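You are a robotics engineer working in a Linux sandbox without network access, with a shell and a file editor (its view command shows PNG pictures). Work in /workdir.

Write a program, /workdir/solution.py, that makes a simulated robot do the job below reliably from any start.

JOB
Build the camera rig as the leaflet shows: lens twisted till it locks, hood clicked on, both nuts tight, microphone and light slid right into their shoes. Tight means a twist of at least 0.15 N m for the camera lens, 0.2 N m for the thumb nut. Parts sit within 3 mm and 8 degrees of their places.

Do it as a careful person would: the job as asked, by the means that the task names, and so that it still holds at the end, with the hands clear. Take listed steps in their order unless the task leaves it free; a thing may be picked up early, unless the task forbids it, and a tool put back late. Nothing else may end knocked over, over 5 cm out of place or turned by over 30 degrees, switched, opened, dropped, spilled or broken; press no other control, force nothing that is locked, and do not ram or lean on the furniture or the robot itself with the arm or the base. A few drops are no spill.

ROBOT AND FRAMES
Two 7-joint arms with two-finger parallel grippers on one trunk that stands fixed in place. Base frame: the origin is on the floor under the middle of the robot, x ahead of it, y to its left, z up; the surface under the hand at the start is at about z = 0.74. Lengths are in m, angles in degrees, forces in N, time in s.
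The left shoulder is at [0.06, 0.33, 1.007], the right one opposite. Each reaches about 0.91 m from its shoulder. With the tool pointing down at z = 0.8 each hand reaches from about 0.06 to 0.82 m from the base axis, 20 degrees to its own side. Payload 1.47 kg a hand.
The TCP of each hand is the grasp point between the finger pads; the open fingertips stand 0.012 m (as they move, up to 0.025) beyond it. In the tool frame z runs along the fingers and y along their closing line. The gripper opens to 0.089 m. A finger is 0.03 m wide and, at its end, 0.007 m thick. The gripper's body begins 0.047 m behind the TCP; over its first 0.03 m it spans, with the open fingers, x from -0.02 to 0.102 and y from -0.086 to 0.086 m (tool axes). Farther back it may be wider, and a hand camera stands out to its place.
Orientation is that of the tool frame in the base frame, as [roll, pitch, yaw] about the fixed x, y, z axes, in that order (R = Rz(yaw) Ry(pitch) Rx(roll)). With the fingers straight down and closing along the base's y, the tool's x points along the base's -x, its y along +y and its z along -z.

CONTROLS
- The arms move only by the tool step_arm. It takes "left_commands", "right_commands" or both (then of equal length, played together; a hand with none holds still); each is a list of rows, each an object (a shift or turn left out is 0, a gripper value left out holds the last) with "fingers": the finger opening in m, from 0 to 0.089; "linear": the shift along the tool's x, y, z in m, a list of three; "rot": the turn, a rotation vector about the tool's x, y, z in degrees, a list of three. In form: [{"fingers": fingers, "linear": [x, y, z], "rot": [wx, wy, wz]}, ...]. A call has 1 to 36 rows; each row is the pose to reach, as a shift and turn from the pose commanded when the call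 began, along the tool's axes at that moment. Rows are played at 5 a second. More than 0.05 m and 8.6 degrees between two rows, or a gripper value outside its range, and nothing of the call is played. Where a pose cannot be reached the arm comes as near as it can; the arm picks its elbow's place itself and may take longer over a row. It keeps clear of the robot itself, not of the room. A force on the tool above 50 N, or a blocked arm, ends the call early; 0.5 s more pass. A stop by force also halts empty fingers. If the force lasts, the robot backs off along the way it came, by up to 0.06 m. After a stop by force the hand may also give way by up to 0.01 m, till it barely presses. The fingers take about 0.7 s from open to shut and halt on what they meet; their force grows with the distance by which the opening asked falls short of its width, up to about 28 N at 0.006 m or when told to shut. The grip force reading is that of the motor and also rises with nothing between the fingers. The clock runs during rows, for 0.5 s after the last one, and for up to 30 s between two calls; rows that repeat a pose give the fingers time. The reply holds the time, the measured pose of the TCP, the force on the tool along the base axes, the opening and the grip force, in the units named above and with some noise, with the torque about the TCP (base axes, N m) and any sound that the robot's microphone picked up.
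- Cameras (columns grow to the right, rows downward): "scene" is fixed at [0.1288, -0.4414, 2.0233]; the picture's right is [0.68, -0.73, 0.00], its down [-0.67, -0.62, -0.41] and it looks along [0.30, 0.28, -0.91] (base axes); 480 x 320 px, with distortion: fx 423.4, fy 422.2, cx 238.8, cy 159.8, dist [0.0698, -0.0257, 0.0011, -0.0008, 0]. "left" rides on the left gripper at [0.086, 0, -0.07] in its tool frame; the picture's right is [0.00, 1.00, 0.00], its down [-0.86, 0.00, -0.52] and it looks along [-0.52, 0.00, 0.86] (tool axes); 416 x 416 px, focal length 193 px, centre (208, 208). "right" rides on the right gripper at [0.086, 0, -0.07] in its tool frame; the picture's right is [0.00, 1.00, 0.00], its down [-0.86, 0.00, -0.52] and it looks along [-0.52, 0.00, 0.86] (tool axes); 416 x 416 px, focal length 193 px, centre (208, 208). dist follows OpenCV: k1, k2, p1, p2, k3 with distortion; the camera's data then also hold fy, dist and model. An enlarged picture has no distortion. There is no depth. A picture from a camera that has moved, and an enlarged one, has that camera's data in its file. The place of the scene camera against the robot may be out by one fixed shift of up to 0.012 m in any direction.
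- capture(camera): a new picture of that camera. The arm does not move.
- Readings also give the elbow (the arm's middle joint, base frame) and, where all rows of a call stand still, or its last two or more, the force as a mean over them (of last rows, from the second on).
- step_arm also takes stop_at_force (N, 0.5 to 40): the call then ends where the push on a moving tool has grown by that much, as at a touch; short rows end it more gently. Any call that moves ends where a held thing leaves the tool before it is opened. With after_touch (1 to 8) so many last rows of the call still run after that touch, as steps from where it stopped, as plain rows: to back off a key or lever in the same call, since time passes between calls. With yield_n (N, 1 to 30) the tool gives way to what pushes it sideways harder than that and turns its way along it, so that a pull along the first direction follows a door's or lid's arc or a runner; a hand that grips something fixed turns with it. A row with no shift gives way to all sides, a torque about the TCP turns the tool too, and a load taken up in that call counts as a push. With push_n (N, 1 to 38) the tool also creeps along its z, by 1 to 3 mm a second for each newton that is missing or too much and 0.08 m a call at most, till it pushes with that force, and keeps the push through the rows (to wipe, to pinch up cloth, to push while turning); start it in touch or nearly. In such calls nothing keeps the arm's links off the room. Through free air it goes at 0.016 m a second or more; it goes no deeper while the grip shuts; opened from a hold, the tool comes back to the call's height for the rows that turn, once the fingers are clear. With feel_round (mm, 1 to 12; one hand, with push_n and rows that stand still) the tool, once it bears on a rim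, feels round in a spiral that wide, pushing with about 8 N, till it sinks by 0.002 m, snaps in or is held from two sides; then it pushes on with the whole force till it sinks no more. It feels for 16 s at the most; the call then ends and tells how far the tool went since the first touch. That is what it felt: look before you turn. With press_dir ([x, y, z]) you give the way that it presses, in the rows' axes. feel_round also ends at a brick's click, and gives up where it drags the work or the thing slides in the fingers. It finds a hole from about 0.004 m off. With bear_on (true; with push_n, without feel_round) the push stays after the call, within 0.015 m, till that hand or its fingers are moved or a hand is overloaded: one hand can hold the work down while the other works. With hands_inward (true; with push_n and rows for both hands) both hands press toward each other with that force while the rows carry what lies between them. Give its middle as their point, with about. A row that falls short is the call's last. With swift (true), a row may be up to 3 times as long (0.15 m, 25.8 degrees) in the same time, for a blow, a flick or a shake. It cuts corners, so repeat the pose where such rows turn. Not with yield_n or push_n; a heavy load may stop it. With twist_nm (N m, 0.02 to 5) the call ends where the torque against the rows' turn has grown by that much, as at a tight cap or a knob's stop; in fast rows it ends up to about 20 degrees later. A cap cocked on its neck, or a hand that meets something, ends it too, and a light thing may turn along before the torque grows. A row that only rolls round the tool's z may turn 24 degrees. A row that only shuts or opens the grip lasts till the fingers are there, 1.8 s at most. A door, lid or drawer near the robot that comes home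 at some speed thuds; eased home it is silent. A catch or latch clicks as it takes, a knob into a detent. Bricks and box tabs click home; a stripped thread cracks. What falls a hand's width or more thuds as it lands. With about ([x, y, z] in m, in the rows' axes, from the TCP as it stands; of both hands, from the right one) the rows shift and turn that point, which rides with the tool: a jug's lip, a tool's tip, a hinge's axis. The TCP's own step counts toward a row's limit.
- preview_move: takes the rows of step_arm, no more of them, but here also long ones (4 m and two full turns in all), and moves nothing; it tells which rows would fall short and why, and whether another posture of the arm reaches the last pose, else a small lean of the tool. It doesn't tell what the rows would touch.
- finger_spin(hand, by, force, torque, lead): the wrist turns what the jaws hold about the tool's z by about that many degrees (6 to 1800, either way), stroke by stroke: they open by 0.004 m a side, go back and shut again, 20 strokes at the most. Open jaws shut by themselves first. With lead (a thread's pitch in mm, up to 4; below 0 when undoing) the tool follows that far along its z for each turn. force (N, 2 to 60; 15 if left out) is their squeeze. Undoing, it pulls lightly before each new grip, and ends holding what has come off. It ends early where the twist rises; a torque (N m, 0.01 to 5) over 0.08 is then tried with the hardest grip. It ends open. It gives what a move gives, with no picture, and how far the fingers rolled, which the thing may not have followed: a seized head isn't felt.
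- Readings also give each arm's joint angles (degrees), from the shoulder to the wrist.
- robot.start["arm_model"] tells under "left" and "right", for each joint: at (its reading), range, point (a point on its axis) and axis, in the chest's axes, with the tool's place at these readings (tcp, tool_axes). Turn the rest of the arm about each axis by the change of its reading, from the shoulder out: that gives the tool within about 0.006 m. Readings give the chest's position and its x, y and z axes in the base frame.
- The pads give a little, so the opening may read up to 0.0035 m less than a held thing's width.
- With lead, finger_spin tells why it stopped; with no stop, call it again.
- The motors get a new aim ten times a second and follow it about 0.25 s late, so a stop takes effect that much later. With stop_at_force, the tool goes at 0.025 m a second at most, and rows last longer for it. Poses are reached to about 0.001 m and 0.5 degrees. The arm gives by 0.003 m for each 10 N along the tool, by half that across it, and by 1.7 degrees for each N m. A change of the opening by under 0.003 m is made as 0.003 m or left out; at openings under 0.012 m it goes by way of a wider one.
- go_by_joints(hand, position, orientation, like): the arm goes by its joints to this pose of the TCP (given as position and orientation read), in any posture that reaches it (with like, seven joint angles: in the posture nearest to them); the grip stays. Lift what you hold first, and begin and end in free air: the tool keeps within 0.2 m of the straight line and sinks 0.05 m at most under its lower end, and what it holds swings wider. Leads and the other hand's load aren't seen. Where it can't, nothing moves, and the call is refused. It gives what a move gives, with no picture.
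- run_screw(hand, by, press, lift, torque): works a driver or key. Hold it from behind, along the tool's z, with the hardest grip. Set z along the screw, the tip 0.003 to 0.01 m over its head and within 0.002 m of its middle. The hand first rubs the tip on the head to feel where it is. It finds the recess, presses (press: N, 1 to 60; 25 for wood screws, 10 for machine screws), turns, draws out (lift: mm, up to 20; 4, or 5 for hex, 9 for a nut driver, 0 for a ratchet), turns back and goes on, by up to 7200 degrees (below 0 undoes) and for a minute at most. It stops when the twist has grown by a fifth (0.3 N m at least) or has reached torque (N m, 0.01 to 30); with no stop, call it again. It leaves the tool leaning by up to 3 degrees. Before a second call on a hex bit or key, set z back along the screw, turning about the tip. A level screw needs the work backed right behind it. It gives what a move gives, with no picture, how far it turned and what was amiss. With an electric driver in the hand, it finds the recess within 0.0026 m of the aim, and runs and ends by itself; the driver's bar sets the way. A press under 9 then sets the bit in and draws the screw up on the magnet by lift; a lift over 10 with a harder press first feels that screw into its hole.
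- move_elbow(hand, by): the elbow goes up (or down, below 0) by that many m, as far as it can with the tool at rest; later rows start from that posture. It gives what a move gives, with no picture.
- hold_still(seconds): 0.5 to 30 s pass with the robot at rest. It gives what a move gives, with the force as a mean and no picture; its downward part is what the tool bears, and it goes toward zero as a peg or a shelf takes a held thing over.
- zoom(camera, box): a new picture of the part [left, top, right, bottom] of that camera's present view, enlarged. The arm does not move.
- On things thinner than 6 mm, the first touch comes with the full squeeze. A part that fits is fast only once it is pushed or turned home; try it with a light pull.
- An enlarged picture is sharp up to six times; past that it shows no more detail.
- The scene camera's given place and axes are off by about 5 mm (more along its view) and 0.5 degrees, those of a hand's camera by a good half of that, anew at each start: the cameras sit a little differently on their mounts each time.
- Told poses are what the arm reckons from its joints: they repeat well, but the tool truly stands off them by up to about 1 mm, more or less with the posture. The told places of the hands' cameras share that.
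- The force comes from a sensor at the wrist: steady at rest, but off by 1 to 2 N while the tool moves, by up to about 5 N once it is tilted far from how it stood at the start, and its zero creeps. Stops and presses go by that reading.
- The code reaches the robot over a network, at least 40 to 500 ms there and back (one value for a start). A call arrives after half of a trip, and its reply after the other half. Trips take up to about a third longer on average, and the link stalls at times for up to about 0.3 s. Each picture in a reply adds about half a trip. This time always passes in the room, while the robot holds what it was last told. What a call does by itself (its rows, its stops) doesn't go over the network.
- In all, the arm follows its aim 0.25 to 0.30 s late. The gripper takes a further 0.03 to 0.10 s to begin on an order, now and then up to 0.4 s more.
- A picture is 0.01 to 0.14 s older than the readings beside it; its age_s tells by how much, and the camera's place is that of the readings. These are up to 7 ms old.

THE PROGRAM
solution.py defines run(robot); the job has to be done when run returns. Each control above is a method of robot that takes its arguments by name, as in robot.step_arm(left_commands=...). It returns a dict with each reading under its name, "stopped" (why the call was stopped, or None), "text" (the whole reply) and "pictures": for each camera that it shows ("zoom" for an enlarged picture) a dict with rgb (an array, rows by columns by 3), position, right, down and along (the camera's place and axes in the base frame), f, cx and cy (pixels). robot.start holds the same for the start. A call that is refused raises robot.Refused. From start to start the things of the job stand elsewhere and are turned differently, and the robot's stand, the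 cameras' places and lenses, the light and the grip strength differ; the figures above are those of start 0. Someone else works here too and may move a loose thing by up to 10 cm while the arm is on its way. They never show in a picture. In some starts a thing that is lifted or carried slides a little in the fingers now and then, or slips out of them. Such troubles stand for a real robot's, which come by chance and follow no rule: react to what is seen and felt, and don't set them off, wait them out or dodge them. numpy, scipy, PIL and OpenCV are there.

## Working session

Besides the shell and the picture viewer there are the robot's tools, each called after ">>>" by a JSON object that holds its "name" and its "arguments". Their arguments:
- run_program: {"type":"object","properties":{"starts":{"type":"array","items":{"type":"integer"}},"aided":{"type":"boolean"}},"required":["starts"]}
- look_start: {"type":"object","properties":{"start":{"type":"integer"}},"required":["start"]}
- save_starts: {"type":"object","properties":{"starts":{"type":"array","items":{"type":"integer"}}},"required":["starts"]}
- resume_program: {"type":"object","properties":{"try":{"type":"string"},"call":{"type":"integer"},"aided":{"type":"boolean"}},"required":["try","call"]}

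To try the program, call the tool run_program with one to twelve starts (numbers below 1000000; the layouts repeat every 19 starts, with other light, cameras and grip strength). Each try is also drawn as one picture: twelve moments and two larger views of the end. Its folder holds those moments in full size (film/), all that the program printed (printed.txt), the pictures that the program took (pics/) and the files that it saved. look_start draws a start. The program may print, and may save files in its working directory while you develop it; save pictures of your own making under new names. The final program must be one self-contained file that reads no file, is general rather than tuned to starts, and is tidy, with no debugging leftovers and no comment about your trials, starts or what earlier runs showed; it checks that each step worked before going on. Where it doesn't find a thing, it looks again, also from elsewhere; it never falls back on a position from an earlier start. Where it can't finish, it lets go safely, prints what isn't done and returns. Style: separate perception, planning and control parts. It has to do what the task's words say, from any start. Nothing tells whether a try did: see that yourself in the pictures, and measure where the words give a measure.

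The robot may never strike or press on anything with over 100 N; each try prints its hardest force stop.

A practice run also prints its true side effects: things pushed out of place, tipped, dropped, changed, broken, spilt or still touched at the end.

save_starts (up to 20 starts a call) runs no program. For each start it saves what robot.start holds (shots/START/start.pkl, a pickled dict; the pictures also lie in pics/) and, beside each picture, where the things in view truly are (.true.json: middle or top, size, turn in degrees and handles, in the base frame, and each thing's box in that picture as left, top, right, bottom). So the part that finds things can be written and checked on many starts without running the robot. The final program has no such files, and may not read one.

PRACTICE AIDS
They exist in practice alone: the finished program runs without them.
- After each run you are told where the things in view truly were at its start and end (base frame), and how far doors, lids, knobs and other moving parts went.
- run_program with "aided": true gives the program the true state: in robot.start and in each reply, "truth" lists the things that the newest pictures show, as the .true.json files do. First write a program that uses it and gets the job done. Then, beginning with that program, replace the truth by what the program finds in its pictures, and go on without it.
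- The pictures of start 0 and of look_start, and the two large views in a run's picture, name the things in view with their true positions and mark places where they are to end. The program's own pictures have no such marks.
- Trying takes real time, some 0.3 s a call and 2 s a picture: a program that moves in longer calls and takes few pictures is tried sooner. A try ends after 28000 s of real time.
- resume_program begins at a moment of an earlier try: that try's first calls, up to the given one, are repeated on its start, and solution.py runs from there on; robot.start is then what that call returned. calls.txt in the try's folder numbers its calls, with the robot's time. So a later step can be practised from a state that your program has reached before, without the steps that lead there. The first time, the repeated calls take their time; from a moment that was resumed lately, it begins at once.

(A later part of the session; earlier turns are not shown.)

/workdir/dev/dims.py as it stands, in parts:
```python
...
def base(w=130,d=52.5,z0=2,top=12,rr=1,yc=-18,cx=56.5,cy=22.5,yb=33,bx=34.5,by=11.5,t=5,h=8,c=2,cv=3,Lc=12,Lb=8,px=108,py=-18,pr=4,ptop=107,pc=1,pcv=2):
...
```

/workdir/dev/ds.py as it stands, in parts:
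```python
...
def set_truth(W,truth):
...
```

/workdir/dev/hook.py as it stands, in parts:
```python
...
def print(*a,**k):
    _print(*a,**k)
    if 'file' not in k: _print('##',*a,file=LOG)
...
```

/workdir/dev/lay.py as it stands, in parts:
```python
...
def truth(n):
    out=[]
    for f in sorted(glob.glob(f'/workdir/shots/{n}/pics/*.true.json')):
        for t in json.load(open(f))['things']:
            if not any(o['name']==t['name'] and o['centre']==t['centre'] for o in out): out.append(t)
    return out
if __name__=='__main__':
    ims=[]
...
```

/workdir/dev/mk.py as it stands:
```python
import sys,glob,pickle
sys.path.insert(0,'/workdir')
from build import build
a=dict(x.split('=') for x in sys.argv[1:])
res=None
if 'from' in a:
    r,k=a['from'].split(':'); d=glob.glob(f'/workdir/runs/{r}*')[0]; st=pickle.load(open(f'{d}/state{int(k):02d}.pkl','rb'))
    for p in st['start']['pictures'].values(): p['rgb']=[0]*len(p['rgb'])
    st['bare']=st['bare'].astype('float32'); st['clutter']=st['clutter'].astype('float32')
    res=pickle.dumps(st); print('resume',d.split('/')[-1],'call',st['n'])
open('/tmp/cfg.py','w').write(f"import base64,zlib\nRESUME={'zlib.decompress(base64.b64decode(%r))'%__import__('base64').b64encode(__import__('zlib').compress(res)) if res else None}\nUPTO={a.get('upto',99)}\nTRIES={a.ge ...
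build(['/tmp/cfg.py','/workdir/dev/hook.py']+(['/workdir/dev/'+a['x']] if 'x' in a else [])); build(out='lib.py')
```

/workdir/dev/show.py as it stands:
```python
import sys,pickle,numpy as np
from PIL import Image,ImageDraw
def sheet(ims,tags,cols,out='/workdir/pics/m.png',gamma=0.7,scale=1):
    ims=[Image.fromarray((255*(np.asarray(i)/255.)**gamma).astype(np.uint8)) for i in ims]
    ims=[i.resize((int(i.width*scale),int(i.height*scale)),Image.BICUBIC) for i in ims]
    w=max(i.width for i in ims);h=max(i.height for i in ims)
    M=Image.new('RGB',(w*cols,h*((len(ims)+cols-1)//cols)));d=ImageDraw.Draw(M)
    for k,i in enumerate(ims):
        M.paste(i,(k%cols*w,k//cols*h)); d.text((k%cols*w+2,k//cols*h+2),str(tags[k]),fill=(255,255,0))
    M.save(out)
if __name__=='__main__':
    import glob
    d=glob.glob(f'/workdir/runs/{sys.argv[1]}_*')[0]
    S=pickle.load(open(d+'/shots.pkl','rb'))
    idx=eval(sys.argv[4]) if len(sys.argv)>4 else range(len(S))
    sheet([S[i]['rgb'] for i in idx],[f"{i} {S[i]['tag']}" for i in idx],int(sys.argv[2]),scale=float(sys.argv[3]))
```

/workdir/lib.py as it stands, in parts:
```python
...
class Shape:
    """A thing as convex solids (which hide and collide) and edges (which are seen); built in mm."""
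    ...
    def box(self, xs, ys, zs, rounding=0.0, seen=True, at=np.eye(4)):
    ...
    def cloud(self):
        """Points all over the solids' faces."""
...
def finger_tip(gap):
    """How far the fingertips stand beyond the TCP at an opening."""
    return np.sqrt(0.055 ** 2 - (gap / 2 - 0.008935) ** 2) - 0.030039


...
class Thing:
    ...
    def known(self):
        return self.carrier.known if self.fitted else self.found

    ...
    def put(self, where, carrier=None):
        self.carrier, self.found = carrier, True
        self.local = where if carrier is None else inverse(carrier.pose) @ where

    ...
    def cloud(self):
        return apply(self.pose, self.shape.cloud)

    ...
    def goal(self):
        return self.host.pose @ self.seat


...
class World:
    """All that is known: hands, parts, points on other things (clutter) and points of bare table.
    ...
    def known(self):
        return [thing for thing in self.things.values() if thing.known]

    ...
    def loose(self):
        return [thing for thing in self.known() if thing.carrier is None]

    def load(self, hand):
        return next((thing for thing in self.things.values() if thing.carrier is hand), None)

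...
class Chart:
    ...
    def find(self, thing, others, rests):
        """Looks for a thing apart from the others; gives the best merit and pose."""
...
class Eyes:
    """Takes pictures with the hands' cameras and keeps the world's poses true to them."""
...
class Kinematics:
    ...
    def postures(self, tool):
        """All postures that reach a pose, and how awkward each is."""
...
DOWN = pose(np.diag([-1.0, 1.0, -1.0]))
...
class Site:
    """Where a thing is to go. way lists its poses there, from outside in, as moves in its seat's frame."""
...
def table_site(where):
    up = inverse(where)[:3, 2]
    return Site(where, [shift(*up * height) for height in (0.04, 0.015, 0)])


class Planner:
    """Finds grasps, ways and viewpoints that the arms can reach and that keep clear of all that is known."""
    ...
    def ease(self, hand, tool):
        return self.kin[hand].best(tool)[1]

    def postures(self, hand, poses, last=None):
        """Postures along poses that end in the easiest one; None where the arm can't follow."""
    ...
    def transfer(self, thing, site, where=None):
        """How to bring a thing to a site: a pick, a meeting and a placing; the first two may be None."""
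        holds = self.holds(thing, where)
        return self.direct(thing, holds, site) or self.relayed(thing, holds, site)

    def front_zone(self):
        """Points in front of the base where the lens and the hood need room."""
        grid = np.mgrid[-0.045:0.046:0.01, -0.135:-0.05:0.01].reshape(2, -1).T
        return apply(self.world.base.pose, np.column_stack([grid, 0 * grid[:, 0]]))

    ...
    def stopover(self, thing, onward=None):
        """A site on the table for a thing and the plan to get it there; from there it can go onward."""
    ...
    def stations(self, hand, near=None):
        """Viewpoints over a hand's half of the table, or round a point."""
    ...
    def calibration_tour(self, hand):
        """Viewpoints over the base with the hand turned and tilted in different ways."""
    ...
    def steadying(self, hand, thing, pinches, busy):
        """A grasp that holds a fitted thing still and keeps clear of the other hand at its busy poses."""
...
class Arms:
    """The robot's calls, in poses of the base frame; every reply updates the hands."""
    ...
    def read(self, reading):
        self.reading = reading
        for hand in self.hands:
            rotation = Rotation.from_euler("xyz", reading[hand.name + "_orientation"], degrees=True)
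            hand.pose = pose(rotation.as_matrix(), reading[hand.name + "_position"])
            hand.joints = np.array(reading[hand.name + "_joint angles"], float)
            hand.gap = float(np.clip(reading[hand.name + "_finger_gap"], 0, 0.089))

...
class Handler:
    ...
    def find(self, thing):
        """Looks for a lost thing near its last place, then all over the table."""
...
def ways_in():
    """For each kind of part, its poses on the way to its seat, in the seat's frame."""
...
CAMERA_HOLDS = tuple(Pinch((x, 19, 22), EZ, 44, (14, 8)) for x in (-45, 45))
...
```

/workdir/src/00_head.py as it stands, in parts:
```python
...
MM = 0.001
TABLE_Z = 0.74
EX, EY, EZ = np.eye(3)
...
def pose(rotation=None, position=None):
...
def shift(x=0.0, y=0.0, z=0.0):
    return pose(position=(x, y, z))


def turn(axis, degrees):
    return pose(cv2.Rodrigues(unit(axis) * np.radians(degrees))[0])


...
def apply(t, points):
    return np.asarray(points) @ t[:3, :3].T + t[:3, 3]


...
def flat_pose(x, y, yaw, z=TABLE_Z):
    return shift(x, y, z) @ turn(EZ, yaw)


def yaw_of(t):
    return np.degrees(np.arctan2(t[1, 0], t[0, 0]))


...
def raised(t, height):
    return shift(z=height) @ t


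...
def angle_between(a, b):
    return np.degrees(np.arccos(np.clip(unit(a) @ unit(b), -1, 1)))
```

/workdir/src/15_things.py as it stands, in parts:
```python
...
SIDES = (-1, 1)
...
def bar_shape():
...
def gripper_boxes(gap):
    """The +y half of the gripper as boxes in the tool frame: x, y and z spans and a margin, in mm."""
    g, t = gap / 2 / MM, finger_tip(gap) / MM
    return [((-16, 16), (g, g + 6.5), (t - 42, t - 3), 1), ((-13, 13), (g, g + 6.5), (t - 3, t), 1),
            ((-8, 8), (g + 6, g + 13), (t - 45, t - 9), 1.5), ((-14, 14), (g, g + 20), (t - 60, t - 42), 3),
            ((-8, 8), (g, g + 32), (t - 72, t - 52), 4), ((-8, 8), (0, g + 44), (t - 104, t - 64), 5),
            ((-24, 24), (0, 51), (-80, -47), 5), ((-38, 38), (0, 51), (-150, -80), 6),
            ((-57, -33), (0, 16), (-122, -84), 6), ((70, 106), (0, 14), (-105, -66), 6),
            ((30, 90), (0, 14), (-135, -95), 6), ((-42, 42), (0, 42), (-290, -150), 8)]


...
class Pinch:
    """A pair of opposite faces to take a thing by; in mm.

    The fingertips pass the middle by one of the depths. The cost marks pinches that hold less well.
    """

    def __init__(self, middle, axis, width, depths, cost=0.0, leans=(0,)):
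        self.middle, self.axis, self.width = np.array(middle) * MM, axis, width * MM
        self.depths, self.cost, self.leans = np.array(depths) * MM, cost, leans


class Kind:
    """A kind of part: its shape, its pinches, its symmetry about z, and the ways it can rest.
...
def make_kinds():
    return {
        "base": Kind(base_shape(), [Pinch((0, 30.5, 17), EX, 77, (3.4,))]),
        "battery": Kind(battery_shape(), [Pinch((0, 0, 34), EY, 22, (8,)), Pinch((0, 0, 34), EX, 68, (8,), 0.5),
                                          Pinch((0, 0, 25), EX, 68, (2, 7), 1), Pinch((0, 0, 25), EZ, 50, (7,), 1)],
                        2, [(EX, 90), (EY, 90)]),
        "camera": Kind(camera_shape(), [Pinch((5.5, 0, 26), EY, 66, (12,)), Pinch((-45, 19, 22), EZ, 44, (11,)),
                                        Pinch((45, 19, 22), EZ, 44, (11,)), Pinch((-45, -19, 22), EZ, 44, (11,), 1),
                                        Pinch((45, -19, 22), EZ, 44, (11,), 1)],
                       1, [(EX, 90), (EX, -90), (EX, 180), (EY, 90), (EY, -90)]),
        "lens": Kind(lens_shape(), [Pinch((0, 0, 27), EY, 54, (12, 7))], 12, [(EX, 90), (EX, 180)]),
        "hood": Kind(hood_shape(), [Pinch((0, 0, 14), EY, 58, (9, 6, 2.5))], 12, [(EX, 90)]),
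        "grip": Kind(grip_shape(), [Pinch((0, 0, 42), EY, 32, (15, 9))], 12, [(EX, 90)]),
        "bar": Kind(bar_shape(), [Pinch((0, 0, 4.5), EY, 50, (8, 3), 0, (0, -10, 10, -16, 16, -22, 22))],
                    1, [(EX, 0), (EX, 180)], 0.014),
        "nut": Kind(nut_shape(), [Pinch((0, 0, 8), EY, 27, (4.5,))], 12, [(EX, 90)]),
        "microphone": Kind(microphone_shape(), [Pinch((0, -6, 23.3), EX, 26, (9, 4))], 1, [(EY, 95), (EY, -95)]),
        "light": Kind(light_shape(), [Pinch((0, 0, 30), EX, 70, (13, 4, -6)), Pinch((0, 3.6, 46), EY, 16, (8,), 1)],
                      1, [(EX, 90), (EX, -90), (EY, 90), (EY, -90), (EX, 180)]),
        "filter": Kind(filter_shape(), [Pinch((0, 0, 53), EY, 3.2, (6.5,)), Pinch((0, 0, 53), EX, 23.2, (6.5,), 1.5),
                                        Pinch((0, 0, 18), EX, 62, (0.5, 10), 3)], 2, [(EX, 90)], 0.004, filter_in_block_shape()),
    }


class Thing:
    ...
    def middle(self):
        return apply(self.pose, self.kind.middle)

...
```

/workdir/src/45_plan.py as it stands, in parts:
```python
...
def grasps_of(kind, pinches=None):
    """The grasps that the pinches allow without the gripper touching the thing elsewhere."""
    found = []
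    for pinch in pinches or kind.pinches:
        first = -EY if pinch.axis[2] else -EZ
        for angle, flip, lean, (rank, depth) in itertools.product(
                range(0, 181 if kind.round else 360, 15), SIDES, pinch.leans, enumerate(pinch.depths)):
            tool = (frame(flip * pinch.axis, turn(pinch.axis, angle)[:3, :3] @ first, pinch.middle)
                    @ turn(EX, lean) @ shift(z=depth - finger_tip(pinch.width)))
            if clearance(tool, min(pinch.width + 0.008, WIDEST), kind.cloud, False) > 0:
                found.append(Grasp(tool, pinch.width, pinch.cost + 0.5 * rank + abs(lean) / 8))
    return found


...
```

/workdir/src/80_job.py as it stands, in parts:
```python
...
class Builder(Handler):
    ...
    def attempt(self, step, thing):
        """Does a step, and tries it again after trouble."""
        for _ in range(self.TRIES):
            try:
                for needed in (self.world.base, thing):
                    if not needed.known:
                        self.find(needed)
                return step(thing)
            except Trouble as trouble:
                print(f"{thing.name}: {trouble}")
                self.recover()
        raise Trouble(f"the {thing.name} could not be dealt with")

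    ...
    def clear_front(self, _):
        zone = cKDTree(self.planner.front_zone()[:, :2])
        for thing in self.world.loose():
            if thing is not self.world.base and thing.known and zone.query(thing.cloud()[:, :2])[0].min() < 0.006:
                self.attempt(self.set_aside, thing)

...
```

```bash
cd /workdir/dev && cat > tp.py <<'E'
from ds import *
from lay import truth
def world(n):
    st=pickle.load(open(f'/workdir/shots/{n}/start.pkl','rb')); W=World(); tr=truth(n); set_truth(W,tr)
    class R: start=st
    Arms(R,W.hands); Eyes(R,W); P=Planner(W,st)
    for h in W.hands: h.joints=P.homes[h].joints; h.pose=h.aim=P.homes[h].poses[0]
    cl=np.vstack([t.cloud() for t in W.known()]); foot=cl[:,0].max()+0.02
    y, height = np.meshgrid(np.arange(-0.8, 0.5, 0.012), np.arange(0, 0.28, 0.01))
    pts=[np.column_stack([foot + 0.7 * height.ravel(), y.ravel(), TABLE_Z + height.ravel()])]
    for t in tr:
        if 'sail' in t['name']: pts.append(apply(flat_pose(*t['centre'][:2],t['yaw']),Shape().box((-25,25),(-66,66),(0,75)).cloud))
    W.clutter=np.vstack(pts)
    W.bare=np.mgrid[cl[:,0].min():foot:0.0025,cl[:,1].min():cl[:,1].max():0.0025].reshape(2,-1).T
    return W,P
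def desc(r): return 'NONE' if not r else '>'.join('%s%.0f'%(x.hand.name[0],angle_between(x.poses[-1][:3,2],-EZ)) for x in (r[0],r[2]))
if __name__=='__main__':
  for n in map(int,sys.argv[1:]):
    W,P=world(n); out=[]; t00=time.time()
    b=W.base
    out.append('cal%d,%d'%tuple(len(list(P.calibration_tour(h))) for h in W.hands)+' st%d,%d'%tuple(len(list(P.stations(h))) for h in W.hands))
    if b.pose[0,1]<0:
        s=table_site(b.pose@turn(EZ,180)); out.append('base '+desc(P.transfer(b,s))); b.put(s.seat)
    for t in list(W.things.values())[1:]:
        if t.name=='lens':
            zone=cKDTree(P.front_zone()[:,:2])
            for u in W.loose():
                if u is not b and zone.query(u.cloud()[:,:2])[0].min()<0.006:
                    f=P.stopover(u); out.append('[aside %s %s]'%(u.name,f and desc(f[1])))
                    if f: u.put(f[0].seat)
        if t.known:
            t0=time.time(); site=Site(t.goal(),ways_in()[t.name.split()[-1]],t.name.endswith('nut'))
            r=P.transfer(t,site); x=desc(r)
            if not r:
                f=P.stopover(t,site); x='via(%s)'%(f and desc(f[1]))
            if r and t.name=='hood':
                pl=r[2]; h=pl.hand; h.pose=pl.poses[2]; h.joints=P.postures(h,pl.poses)[-1]; h.gap=0.057
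                s=P.steadying(h.other,W.things['camera'],CAMERA_HOLDS,[pl.poses[-1]]); x+=' hold%s'%(s and round(angle_between(s.poses[-1][:3,2],-EZ)))
                h.joints=P.homes[h].joints
            dt=time.time()-t0
            out.append('%s %s%s'%(t.name.split()[-1][:4],x,'(%.0fs)'%dt if dt>6 else ''))
        t.put(t.goal(),t.host)
    print(n,'|'.join(out),'%.0fs'%(time.time()-t00),flush=True)
E
export OMP_NUM_THREADS=1; (timeout 550 python3 tp.py 0 1 2 3 4 5 6 7 8 > /tmp/a.txt 2>&1 & timeout 550 python3 tp.py 9 10 11 12 13 14 15 16 17 18 > /tmp/b.txt 2>&1; wait); cat /tmp/a.txt /tmp/b.txt
```

```text
0 cal5,5 st6,6|batt r0>r0|came r0>l15|[aside lens l0>l0]|lens l60>l36|hood r30>r64 hold15|grip r30>r30|grip r30>r30|bar r0>r0|nut r0>r0|nut r0>r0|micr r0>r0|ligh r0>r0|filt r0>r0 15s
1 cal5,5 st6,6|batt r0>r0|came r0>l15|lens l60>l36|hood l30>l64 hold15|grip r30>r30|grip l30>l30|bar r15>r15|nut r0>r0|nut r0>r0|micr r0>r0|ligh r0>r0|filt r0>r0 13s
2 cal5,5 st6,6|base l0>l0|batt l0>l0|came r0>l15|lens l45>l63|hood l30>l64 hold15|grip r30>r30|grip r30>r30|bar r15>r15|nut l0>l0|nut l0>l0|micr r0>r0|ligh r0>r0|filt r0>r0 13s
3 cal5,5 st6,6|batt r0>r0|came l0>r15|[aside left grip l0>l0]|[aside right grip l0>l0]|lens l60>l36|hood l30>l64 hold15|grip l30>l30|grip r30>r30|bar r15>r15|nut r0>r0|nut r0>r0|micr r0>r0|ligh r0>r0|filt r0>r0 19s
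4 cal5,5 st6,6|batt r0>r0|came r0>l15|[aside lens l0>l0]|lens l60>l36|hood l15>l75 hold15|grip r30>r30|grip r30>r30|bar r15>r15|nut r0>r0|nut r0>r0|micr r0>r0|ligh r0>r0|filt r0>r0 15s
5 cal5,5 st6,6|batt r30>r30|came l0>r15|[aside left grip r0>r0]|[aside right grip r0>r0]|lens l60>l36|hood l30>l64 hold15|grip r30>r30|grip r30>r30|bar r34>r34|nut l0>l0|nut via(l0>l0)|micr r15>r15|ligh r0>r0|filt r0>r0 18s
6 cal5,5 st6,6|batt r15>r15|came r0>l15|[aside left grip l0>l0]|lens l60>l56|hood via(r30>r60)(13s)|grip r30>r30|grip l30>l30|bar via(None)|nut l0>l0|nut r0>r0|micr r15>r15|ligh r0>r0|filt r0>r0 27s
7 cal5,5 st6,6|batt r0>r0|came r0>l15|lens l60>l36|hood l30>l64 hold15|grip r30>r30|grip r30>r30|bar r30>r30|nut r0>r0|nut r0>r0|micr r0>r0|ligh r0>r0|filt r0>r0 13s
8 cal5,5 st6,6|batt r0>r0|came r0>l15|[aside lens l0>l0]|lens l60>l36|hood r30>r60 hold15|grip r30>r30|grip l30>l30|bar r15>r15|nut r0>r0|nut r0>r0|micr r0>r0|ligh r15>r15|filt r0>r0 15s
9 cal5,5 st6,6|base r0>r0|batt r15>r15|came l0>r15|[aside lens l15>l15]|lens l45>l48|hood l15>l75 hold15|grip r30>r30|grip r30>r30|bar r0>r0|nut r0>r0|nut r0>r0|micr r0>r0|ligh r0>r0|filt r0>r0 15s
10 cal5,5 st6,6|batt r0>r0|came r0>l15|lens l45>l48|hood r30>r60 hold15|grip l30>l30|grip l30>l30|bar l30>l30|nut r0>r0|nut r0>r0|micr r0>r0|ligh l15>l15|filt r0>r0 13s
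11 cal5,5 st6,6|batt r15>r15|came l0>r15|[aside right grip l15>l15]|lens r45>r63|hood l30>l64 hold15|grip l30>l30|grip r30>r30|bar via(None)|nut via(l0>l0)|nut r0>r0|micr r15>r15|ligh r0>r0|filt r0>r0 19s
12 cal5,5 st6,6|batt r0>r0|came r0>l15|[aside lens r0>r0]|lens l45>l63|hood l30>l64 hold15|grip l30>l30|grip l30>l30|bar l0>l0|nut l0>l0|nut l0>l0|micr r0>r0|ligh l0>l0|filt r0>r0 15s
13 cal5,5 st6,6|batt r15>r15|came r0>l15|[aside lens l0>l0]|lens l60>l36|hood l30>l64 hold15|grip r30>r30|grip r30>r30|bar r16>r16|nut via(None)(7s)|nut r0>r0|micr r0>r0|ligh r15>r15|filt r0>r0 21s
14 cal5,5 st6,6|batt r15>r15|came l0>r15|[aside hood l0>l0]|lens l60>l36|hood l30>l64 hold15|grip r30>r30|grip l30>l30|bar r15>r15|nut r0>r0|nut r0>r0|micr r0>r0|ligh r0>r0|filt r0>r0 16s
15 cal5,5 st6,6|batt r0>r0|came r0>l15|lens l60>l36|hood l30>l64 hold15|grip r30>r30|grip l30>l30|bar r15>r15|nut r0>r0|nut via(l0>l0)|micr r0>r0|ligh r0>r0|filt r0>r0 15s
16 cal5,5 st6,6|base r0>r0|batt r0>r0|came l0>r15|[aside left nut l0>l0]|lens l60>l36|hood l30>l64 hold15|grip r30>r30|grip r30>r30|bar r0>r0|nut l0>l0|nut r0>r0|micr r0>r0|ligh r0>r0|filt r0>r0 14s
17 cal5,5 st6,6|batt r0>r0|came r0>l15|lens l45>l48|hood l30>l64 hold15|grip r30>r30|grip r30>r30|bar r15>r15|nut r0>r0|nut r0>r0|micr r0>r0|ligh r15>r15|filt r0>r0 12s
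18 cal5,5 st6,6|batt r15>r15|came r0>l15|[aside hood l0>l0]|lens r60>r36|hood l30>l64 hold15|grip r30>r30|grip l30>l30|bar l31>l31|nut l0>l0|nut r0>r0|micr r0>r0|ligh r0>r0|filt r15>r15 15s
```

```bash
cd /workdir/dev && cat > tb.py <<'E'
from tp import *
for n in (5,6,11,13,18,7,10):
    W,P=world(n); b=W.things['bar']; print(n,b.pose[:3,3],round(yaw_of(b.pose)),'base',W.base.pose[:2,3])
    for x in (0,25,48,80):
        row=[]
        for side in (0,15,30,45):
            best=None
            for lean in range(0,40,2):
                for h in W.hands:
                    for f in (0,180):
                        s=-h.side
                        T=b.pose@shift(s*x*MM,0,0.0045)@turn(EY,s*side)@turn(EX,lean)@turn(EZ,f)@DOWN@shift(z=0.005-finger_tip(0.05))
                        if max(P.ease(h,T),P.ease(h,raised(T,0.05)))<np.inf and best is None: best='%s%d'%(h.name[0],lean)
                if best: break
            row.append(best)
        print('   x',x,row)
E
python3 tb.py
```

```text
5 [ 0.835 -0.111  0.754] -93 base [ 0.714 -0.074]
   x 0 ['r22', 'r16', 'r14', 'r12']
   x 25 ['r20', 'r14', 'r12', 'r12']
   x 48 ['r18', 'r14', 'r12', 'r12']
   x 80 ['r16', 'r12', 'r10', 'r10']
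6 [ 0.795 -0.034  0.754] -95 base [ 0.681 -0.04 ]
   x 0 ['r20', 'r12', 'r6', 'r4']
   x 25 ['r16', 'r10', 'r4', 'r2']
   x 48 ['r14', 'r8', 'r2', 'r0']
   x 80 ['r10', 'r4', 'r0', 'r0']
11 [ 0.785 -0.213  0.754] -95 base [ 0.678 -0.219]
   x 0 ['r4', 'r2', 'r0', 'r0']
   x 25 ['r4', 'r0', 'r0', 'r0']
   x 48 ['r2', 'r0', 'r0', 'r0']
   x 80 ['r2', 'r0', 'r0', 'r0']
13 [ 0.791 -0.048  0.754] -87 base [ 0.668 -0.11 ]
   x 0 ['r16', 'r12', 'r8', 'r8']
   x 25 ['r14', 'r10', 'r8', 'l6']
   x 48 ['r12', 'r8', 'r6', 'l4']
   x 80 ['r10', 'r8', 'l6', 'l2']
18 [0.793 0.033 0.754] -90 base [ 0.679 -0.043]
   x 0 ['l18', 'l12', 'l8', 'l6']
   x 25 ['l16', 'l10', 'l6', 'l6']
   x 48 ['l14', 'l8', 'l6', 'l4']
   x 80 ['l12', 'l8', 'l4', 'l4']
7 [ 0.745 -0.01   0.754] -92 base [ 0.638 -0.124]
   x 0 ['r10', 'r2', 'l0', 'l0']
   x 25 ['r8', 'r0', 'l0', 'l0']
   x 48 ['r4', 'r0', 'l0', 'l0']
   x 80 ['r2', 'l0', 'l0', 'l0']
10 [ 0.745 -0.036  0.754] -82 base [ 0.618 -0.06 ]
   x 0 ['r6', 'r4', 'l0', 'l0']
   x 25 ['r6', 'l2', 'l0', 'l0']
   x 48 ['r4', 'l0', 'l0', 'l0']
   x 80 ['l4', 'l0', 'l0', 'l0']
```

```bash
cd /workdir && python3 - <<'E'
p='src/15_things.py'; s=open(p).read()
s=s.replace("((-8, 8), (0, g + 44), (t - 104, t - 64), 5)","((-8, 8), (min(g, 14), g + 44), (t - 104, t - 64), 5)")
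s=s.replace('''    The fingertips pass the middle by one of the depths. The cost marks pinches that hold less well.
    """

    def __init__(self, middle, axis, width, depths, cost=0.0, leans=(0,)):''','''    The fingertips pass the middle by one of the depths. The cost marks pinches that hold less well. The
    tool may come from the angles round the pinch's axis, and lean across it.
    """

    def __init__(self, middle, axis, width, depths, cost=0.0, angles=range(-165, 181, 15), leans=(0,)):''')
s=s.replace("self.depths, self.cost, self.leans = np.array(depths) * MM, cost, leans","self.depths, self.cost, self.angles, self.leans = np.array(depths) * MM, cost, angles, leans")
s=s.replace('''        "bar": Kind(bar_shape(), [Pinch((0, 0, 4.5), EY, 50, (8, 3), 0, (0, -10, 10, -16, 16, -22, 22))],
''','''        "bar": Kind(bar_shape(), [Pinch((0, 0, 4.5), EY, 50, (2.5,), 2)]
                    + [Pinch((x, 0, 4.5), EY, 50, (7.5, 5), abs(x) / 40, range(-30, 31, 15), (0, -8, 8, -15, 15))
                       for x in (0, -24, 24, -48, 48)],
''')
s=s.replace("Pinch((0, 0, 42), EY, 32, (15, 9))","Pinch((0, 0, 42), EY, 32, (11, 8))")
open(p,'w').write(s)
p='src/45_plan.py'; s=open(p).read()
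s=s.replace("range(0, 181 if kind.round else 360, 15), SIDES, pinch.leans","[a for a in pinch.angles if a >= 0 or not kind.round], SIDES, pinch.leans")
open(p,'w').write(s)
p='src/80_job.py'; s=open(p).read()
s=s.replace('''            if thing is not self.world.base and thing.known and zone''','''            if thing.name not in ("base", "lens") and thing.known and zone''')
open(p,'w').write(s)
p='src/15_things.py'; s=open(p).read()
s+='''
    def pair_up(self):
        """Of two loose parts alike, the one farther left is to go left."""
        for kind in ("grip", "nut"):
            left, right = self.things["left " + kind], self.things["right " + kind]
            if left in self.loose() and right in self.loose() and left.middle()[1] < right.middle()[1]:
                left.local, right.local = right.local, left.local
'''
open(p,'w').write(s)
p='src/80_job.py'; s=open(p).read()
s=s.replace('''                        self.find(needed)
''','''                        self.find(needed)
''').replace('''        """Does a step, and tries it again after trouble."""
''','''        """Does a step, and tries it again after trouble."""
        self.world.pair_up()
''')
open(p,'w').write(s)
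p='dev/tp.py'; s=open(p).read()
s=s.replace("if u is not b and zone","if u.name not in('base','lens') and zone").replace("        if t.known:\n","        W.pair_up()\n        if t.known:\n")
open(p,'w').write(s)
E
python3 dev/mk.py upto=9 tries=2; cd dev; export OMP_NUM_THREADS=1; (timeout 550 python3 tp.py 5 6 18 > /tmp/a.txt 2>&1 & timeout 550 python3 tp.py 11 13 7 > /tmp/b.txt 2>&1; wait); cat /tmp/a.txt /tmp/b.txt; python3 -c "
from lay import truth
for t in truth(13): print(t['name'],t['centre'][:2],end='; ')"
```

```text
5 cal5,5 st6,6|batt r30>r30|came l0>r15|[aside left grip l0>l0]|[aside right grip r0>r0]|lens l60>l36|hood l30>l64 hold15|grip r15>r15|grip r15>r15|bar r21>r21|nut l0>l0|nut r0>r0|micr r15>r15|ligh r0>r0|filt r0>r0 25s
6 cal5,5 st6,6|batt r15>r15|came r0>l15|[aside right grip l0>l0]|lens l60>l56|hood via(r30>r60)(14s)|grip l15>l15|grip r15>r15|bar r31>r31|nut l0>l0|nut r0>r0|micr r15>r15|ligh r0>r0|filt r0>r0 32s
18 cal5,5 st6,6|batt r15>r15|came r0>l15|[aside hood l0>l0]|lens r60>r36|hood l30>l64 hold15|grip l15>l15|grip r15>r15|bar l31>l31|nut l0>l0|nut r0>r0|micr r0>r0|ligh r0>r0|filt r15>r15 20s
11 cal5,5 st6,6|batt r15>r15|came l0>r15|[aside right grip l15>l15]|lens r45>r63|hood l30>l64 hold15|grip r15>r15|grip r15>r15|bar r30>r30|nut via(l0>l0)|nut r0>r0|micr r15>r15|ligh r0>r0|filt r0>r0 25s
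13 cal5,5 st6,6|batt r15>r15|came r0>l15|lens l45>l48|hood l30>l64 hold15|grip l15>l15|grip r15>r15|bar r21>r21|nut l0>l0|nut via(None)(7s)|micr r0>r0|ligh r15>r15|filt r0>r0 24s
7 cal5,5 st6,6|batt r0>r0|came r0>l15|lens l60>l36|hood l30>l64 hold15|grip r15>r15|grip r15>r15|bar r30>r30|nut r0>r0|nut r0>r0|micr r0>r0|ligh r0>r0|filt r0>r0 18s
rig base [0.668, -0.11]; video camera [0.442, -0.019]; battery pack [0.766, -0.238]; top bar [0.791, -0.048]; wooden grip [0.714, 0.129]; wooden grip [0.566, 0.019]; shotgun microphone [0.488, 0.081]; video light [0.561, -0.282]; amber filter [0.726, -0.358]; camera lens [0.532, -0.12]; lens hood [0.438, -0.212]; thumb nut [0.656, 0.057]; thumb nut [0.597, 0.134]; large sail [0.505, -0.458]; large sail [0.505, -0.513]; 
```

>>> {"name": "run_program", "arguments": {"starts": [0], "aided": true}}

```text
start 0: the program ran to its end; ended at 255 s after 125 calls; force stops 0; side effects: none; picture: runs/022_start0/film.png
truly, at the start (base frame, m): rig base middle [0.572, -0.14, 0.793], turned -99.0 degrees; video camera middle [0.4, -0.078, 0.765], turned -86.0 degrees; battery pack middle [0.446, -0.419, 0.765], turned 166.0 degrees; top bar middle [0.732, -0.218, 0.762], turned -79.0 degrees; wooden grip middle [0.694, 0.041, 0.777], turned -29.0 degrees; wooden grip middle [0.355, 0.119, 0.777], turned -145.0 degrees; shotgun microphone middle [0.431, 0.054, 0.758], turned -16.0 degrees; video light middle [0.49, -0.338, 0.77], turned -176.0 degrees; amber filter middle [0.605, -0.397, 0.774], turned -74.0 degrees; camera lens middle [0.429, -0.186, 0.764], turned -81.0 degrees; lens hood middle [0.396, -0.28, 0.751], turned -34.0 degrees; thumb nut middle [0.58, 0.087, 0.747], turned -43.0 degrees;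 thumb nut middle [0.497, 0.06, 0.747], turned 124.0 degrees; large sail middle [0.455, -0.508, 0.784], turned -90.0 degrees; filter block middle [0.604, -0.397, 0.749], turned -74.0 degrees; large sail middle [0.455, -0.563, 0.784], turned -90.0 degrees
truly, at the end (base frame, m): rig base middle [0.571, -0.143, 0.793], turned -99.0 degrees; video camera middle [0.551, -0.14, 0.787], turned -99.0 degrees; battery pack middle [0.603, -0.149, 0.778], turned 80.0 degrees; top bar middle [0.732, -0.218, 0.762], turned -79.0 degrees; wooden grip middle [0.694, 0.041, 0.777], turned -29.0 degrees; wooden grip middle [0.355, 0.119, 0.777], turned -145.0 degrees; shotgun microphone middle [0.431, 0.054, 0.758], turned -16.0 degrees; video light middle [0.49, -0.338, 0.77], turned -176.0 degrees; amber filter middle [0.605, -0.397, 0.774], turned -74.0 degrees; camera lens middle [0.429, -0.186, 0.764], turned -81.0 degrees; lens hood middle [0.396, -0.28, 0.751], turned -34.0 degrees; thumb nut middle [0.58, 0.087, 0.747], turned -43.0 degrees; thumb nut middle [0.497, 0.06, 0.747], turned 124.0 degrees; large sail middle [0.455, -0.508, 0.784], turned -90.0 degrees; large sail middle [0.455, -0.563, 0.784], turned -90.0 degrees; large sail middle [0.455, -0.618, 0.784], turned -90.0 degrees
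lost []
confirm battery 0.83 [ 1.91 -0.34  0.94] 1.1
confirm camera 0.76 [ 0.64  0.6  -0.35] 0.5
lens: the left hand did not get to its pose (it fell short)
lens: the left hand did not get to its pose (it fell short)
GAVE UP the lens could not be dealt with
real 185 cpu 21
```

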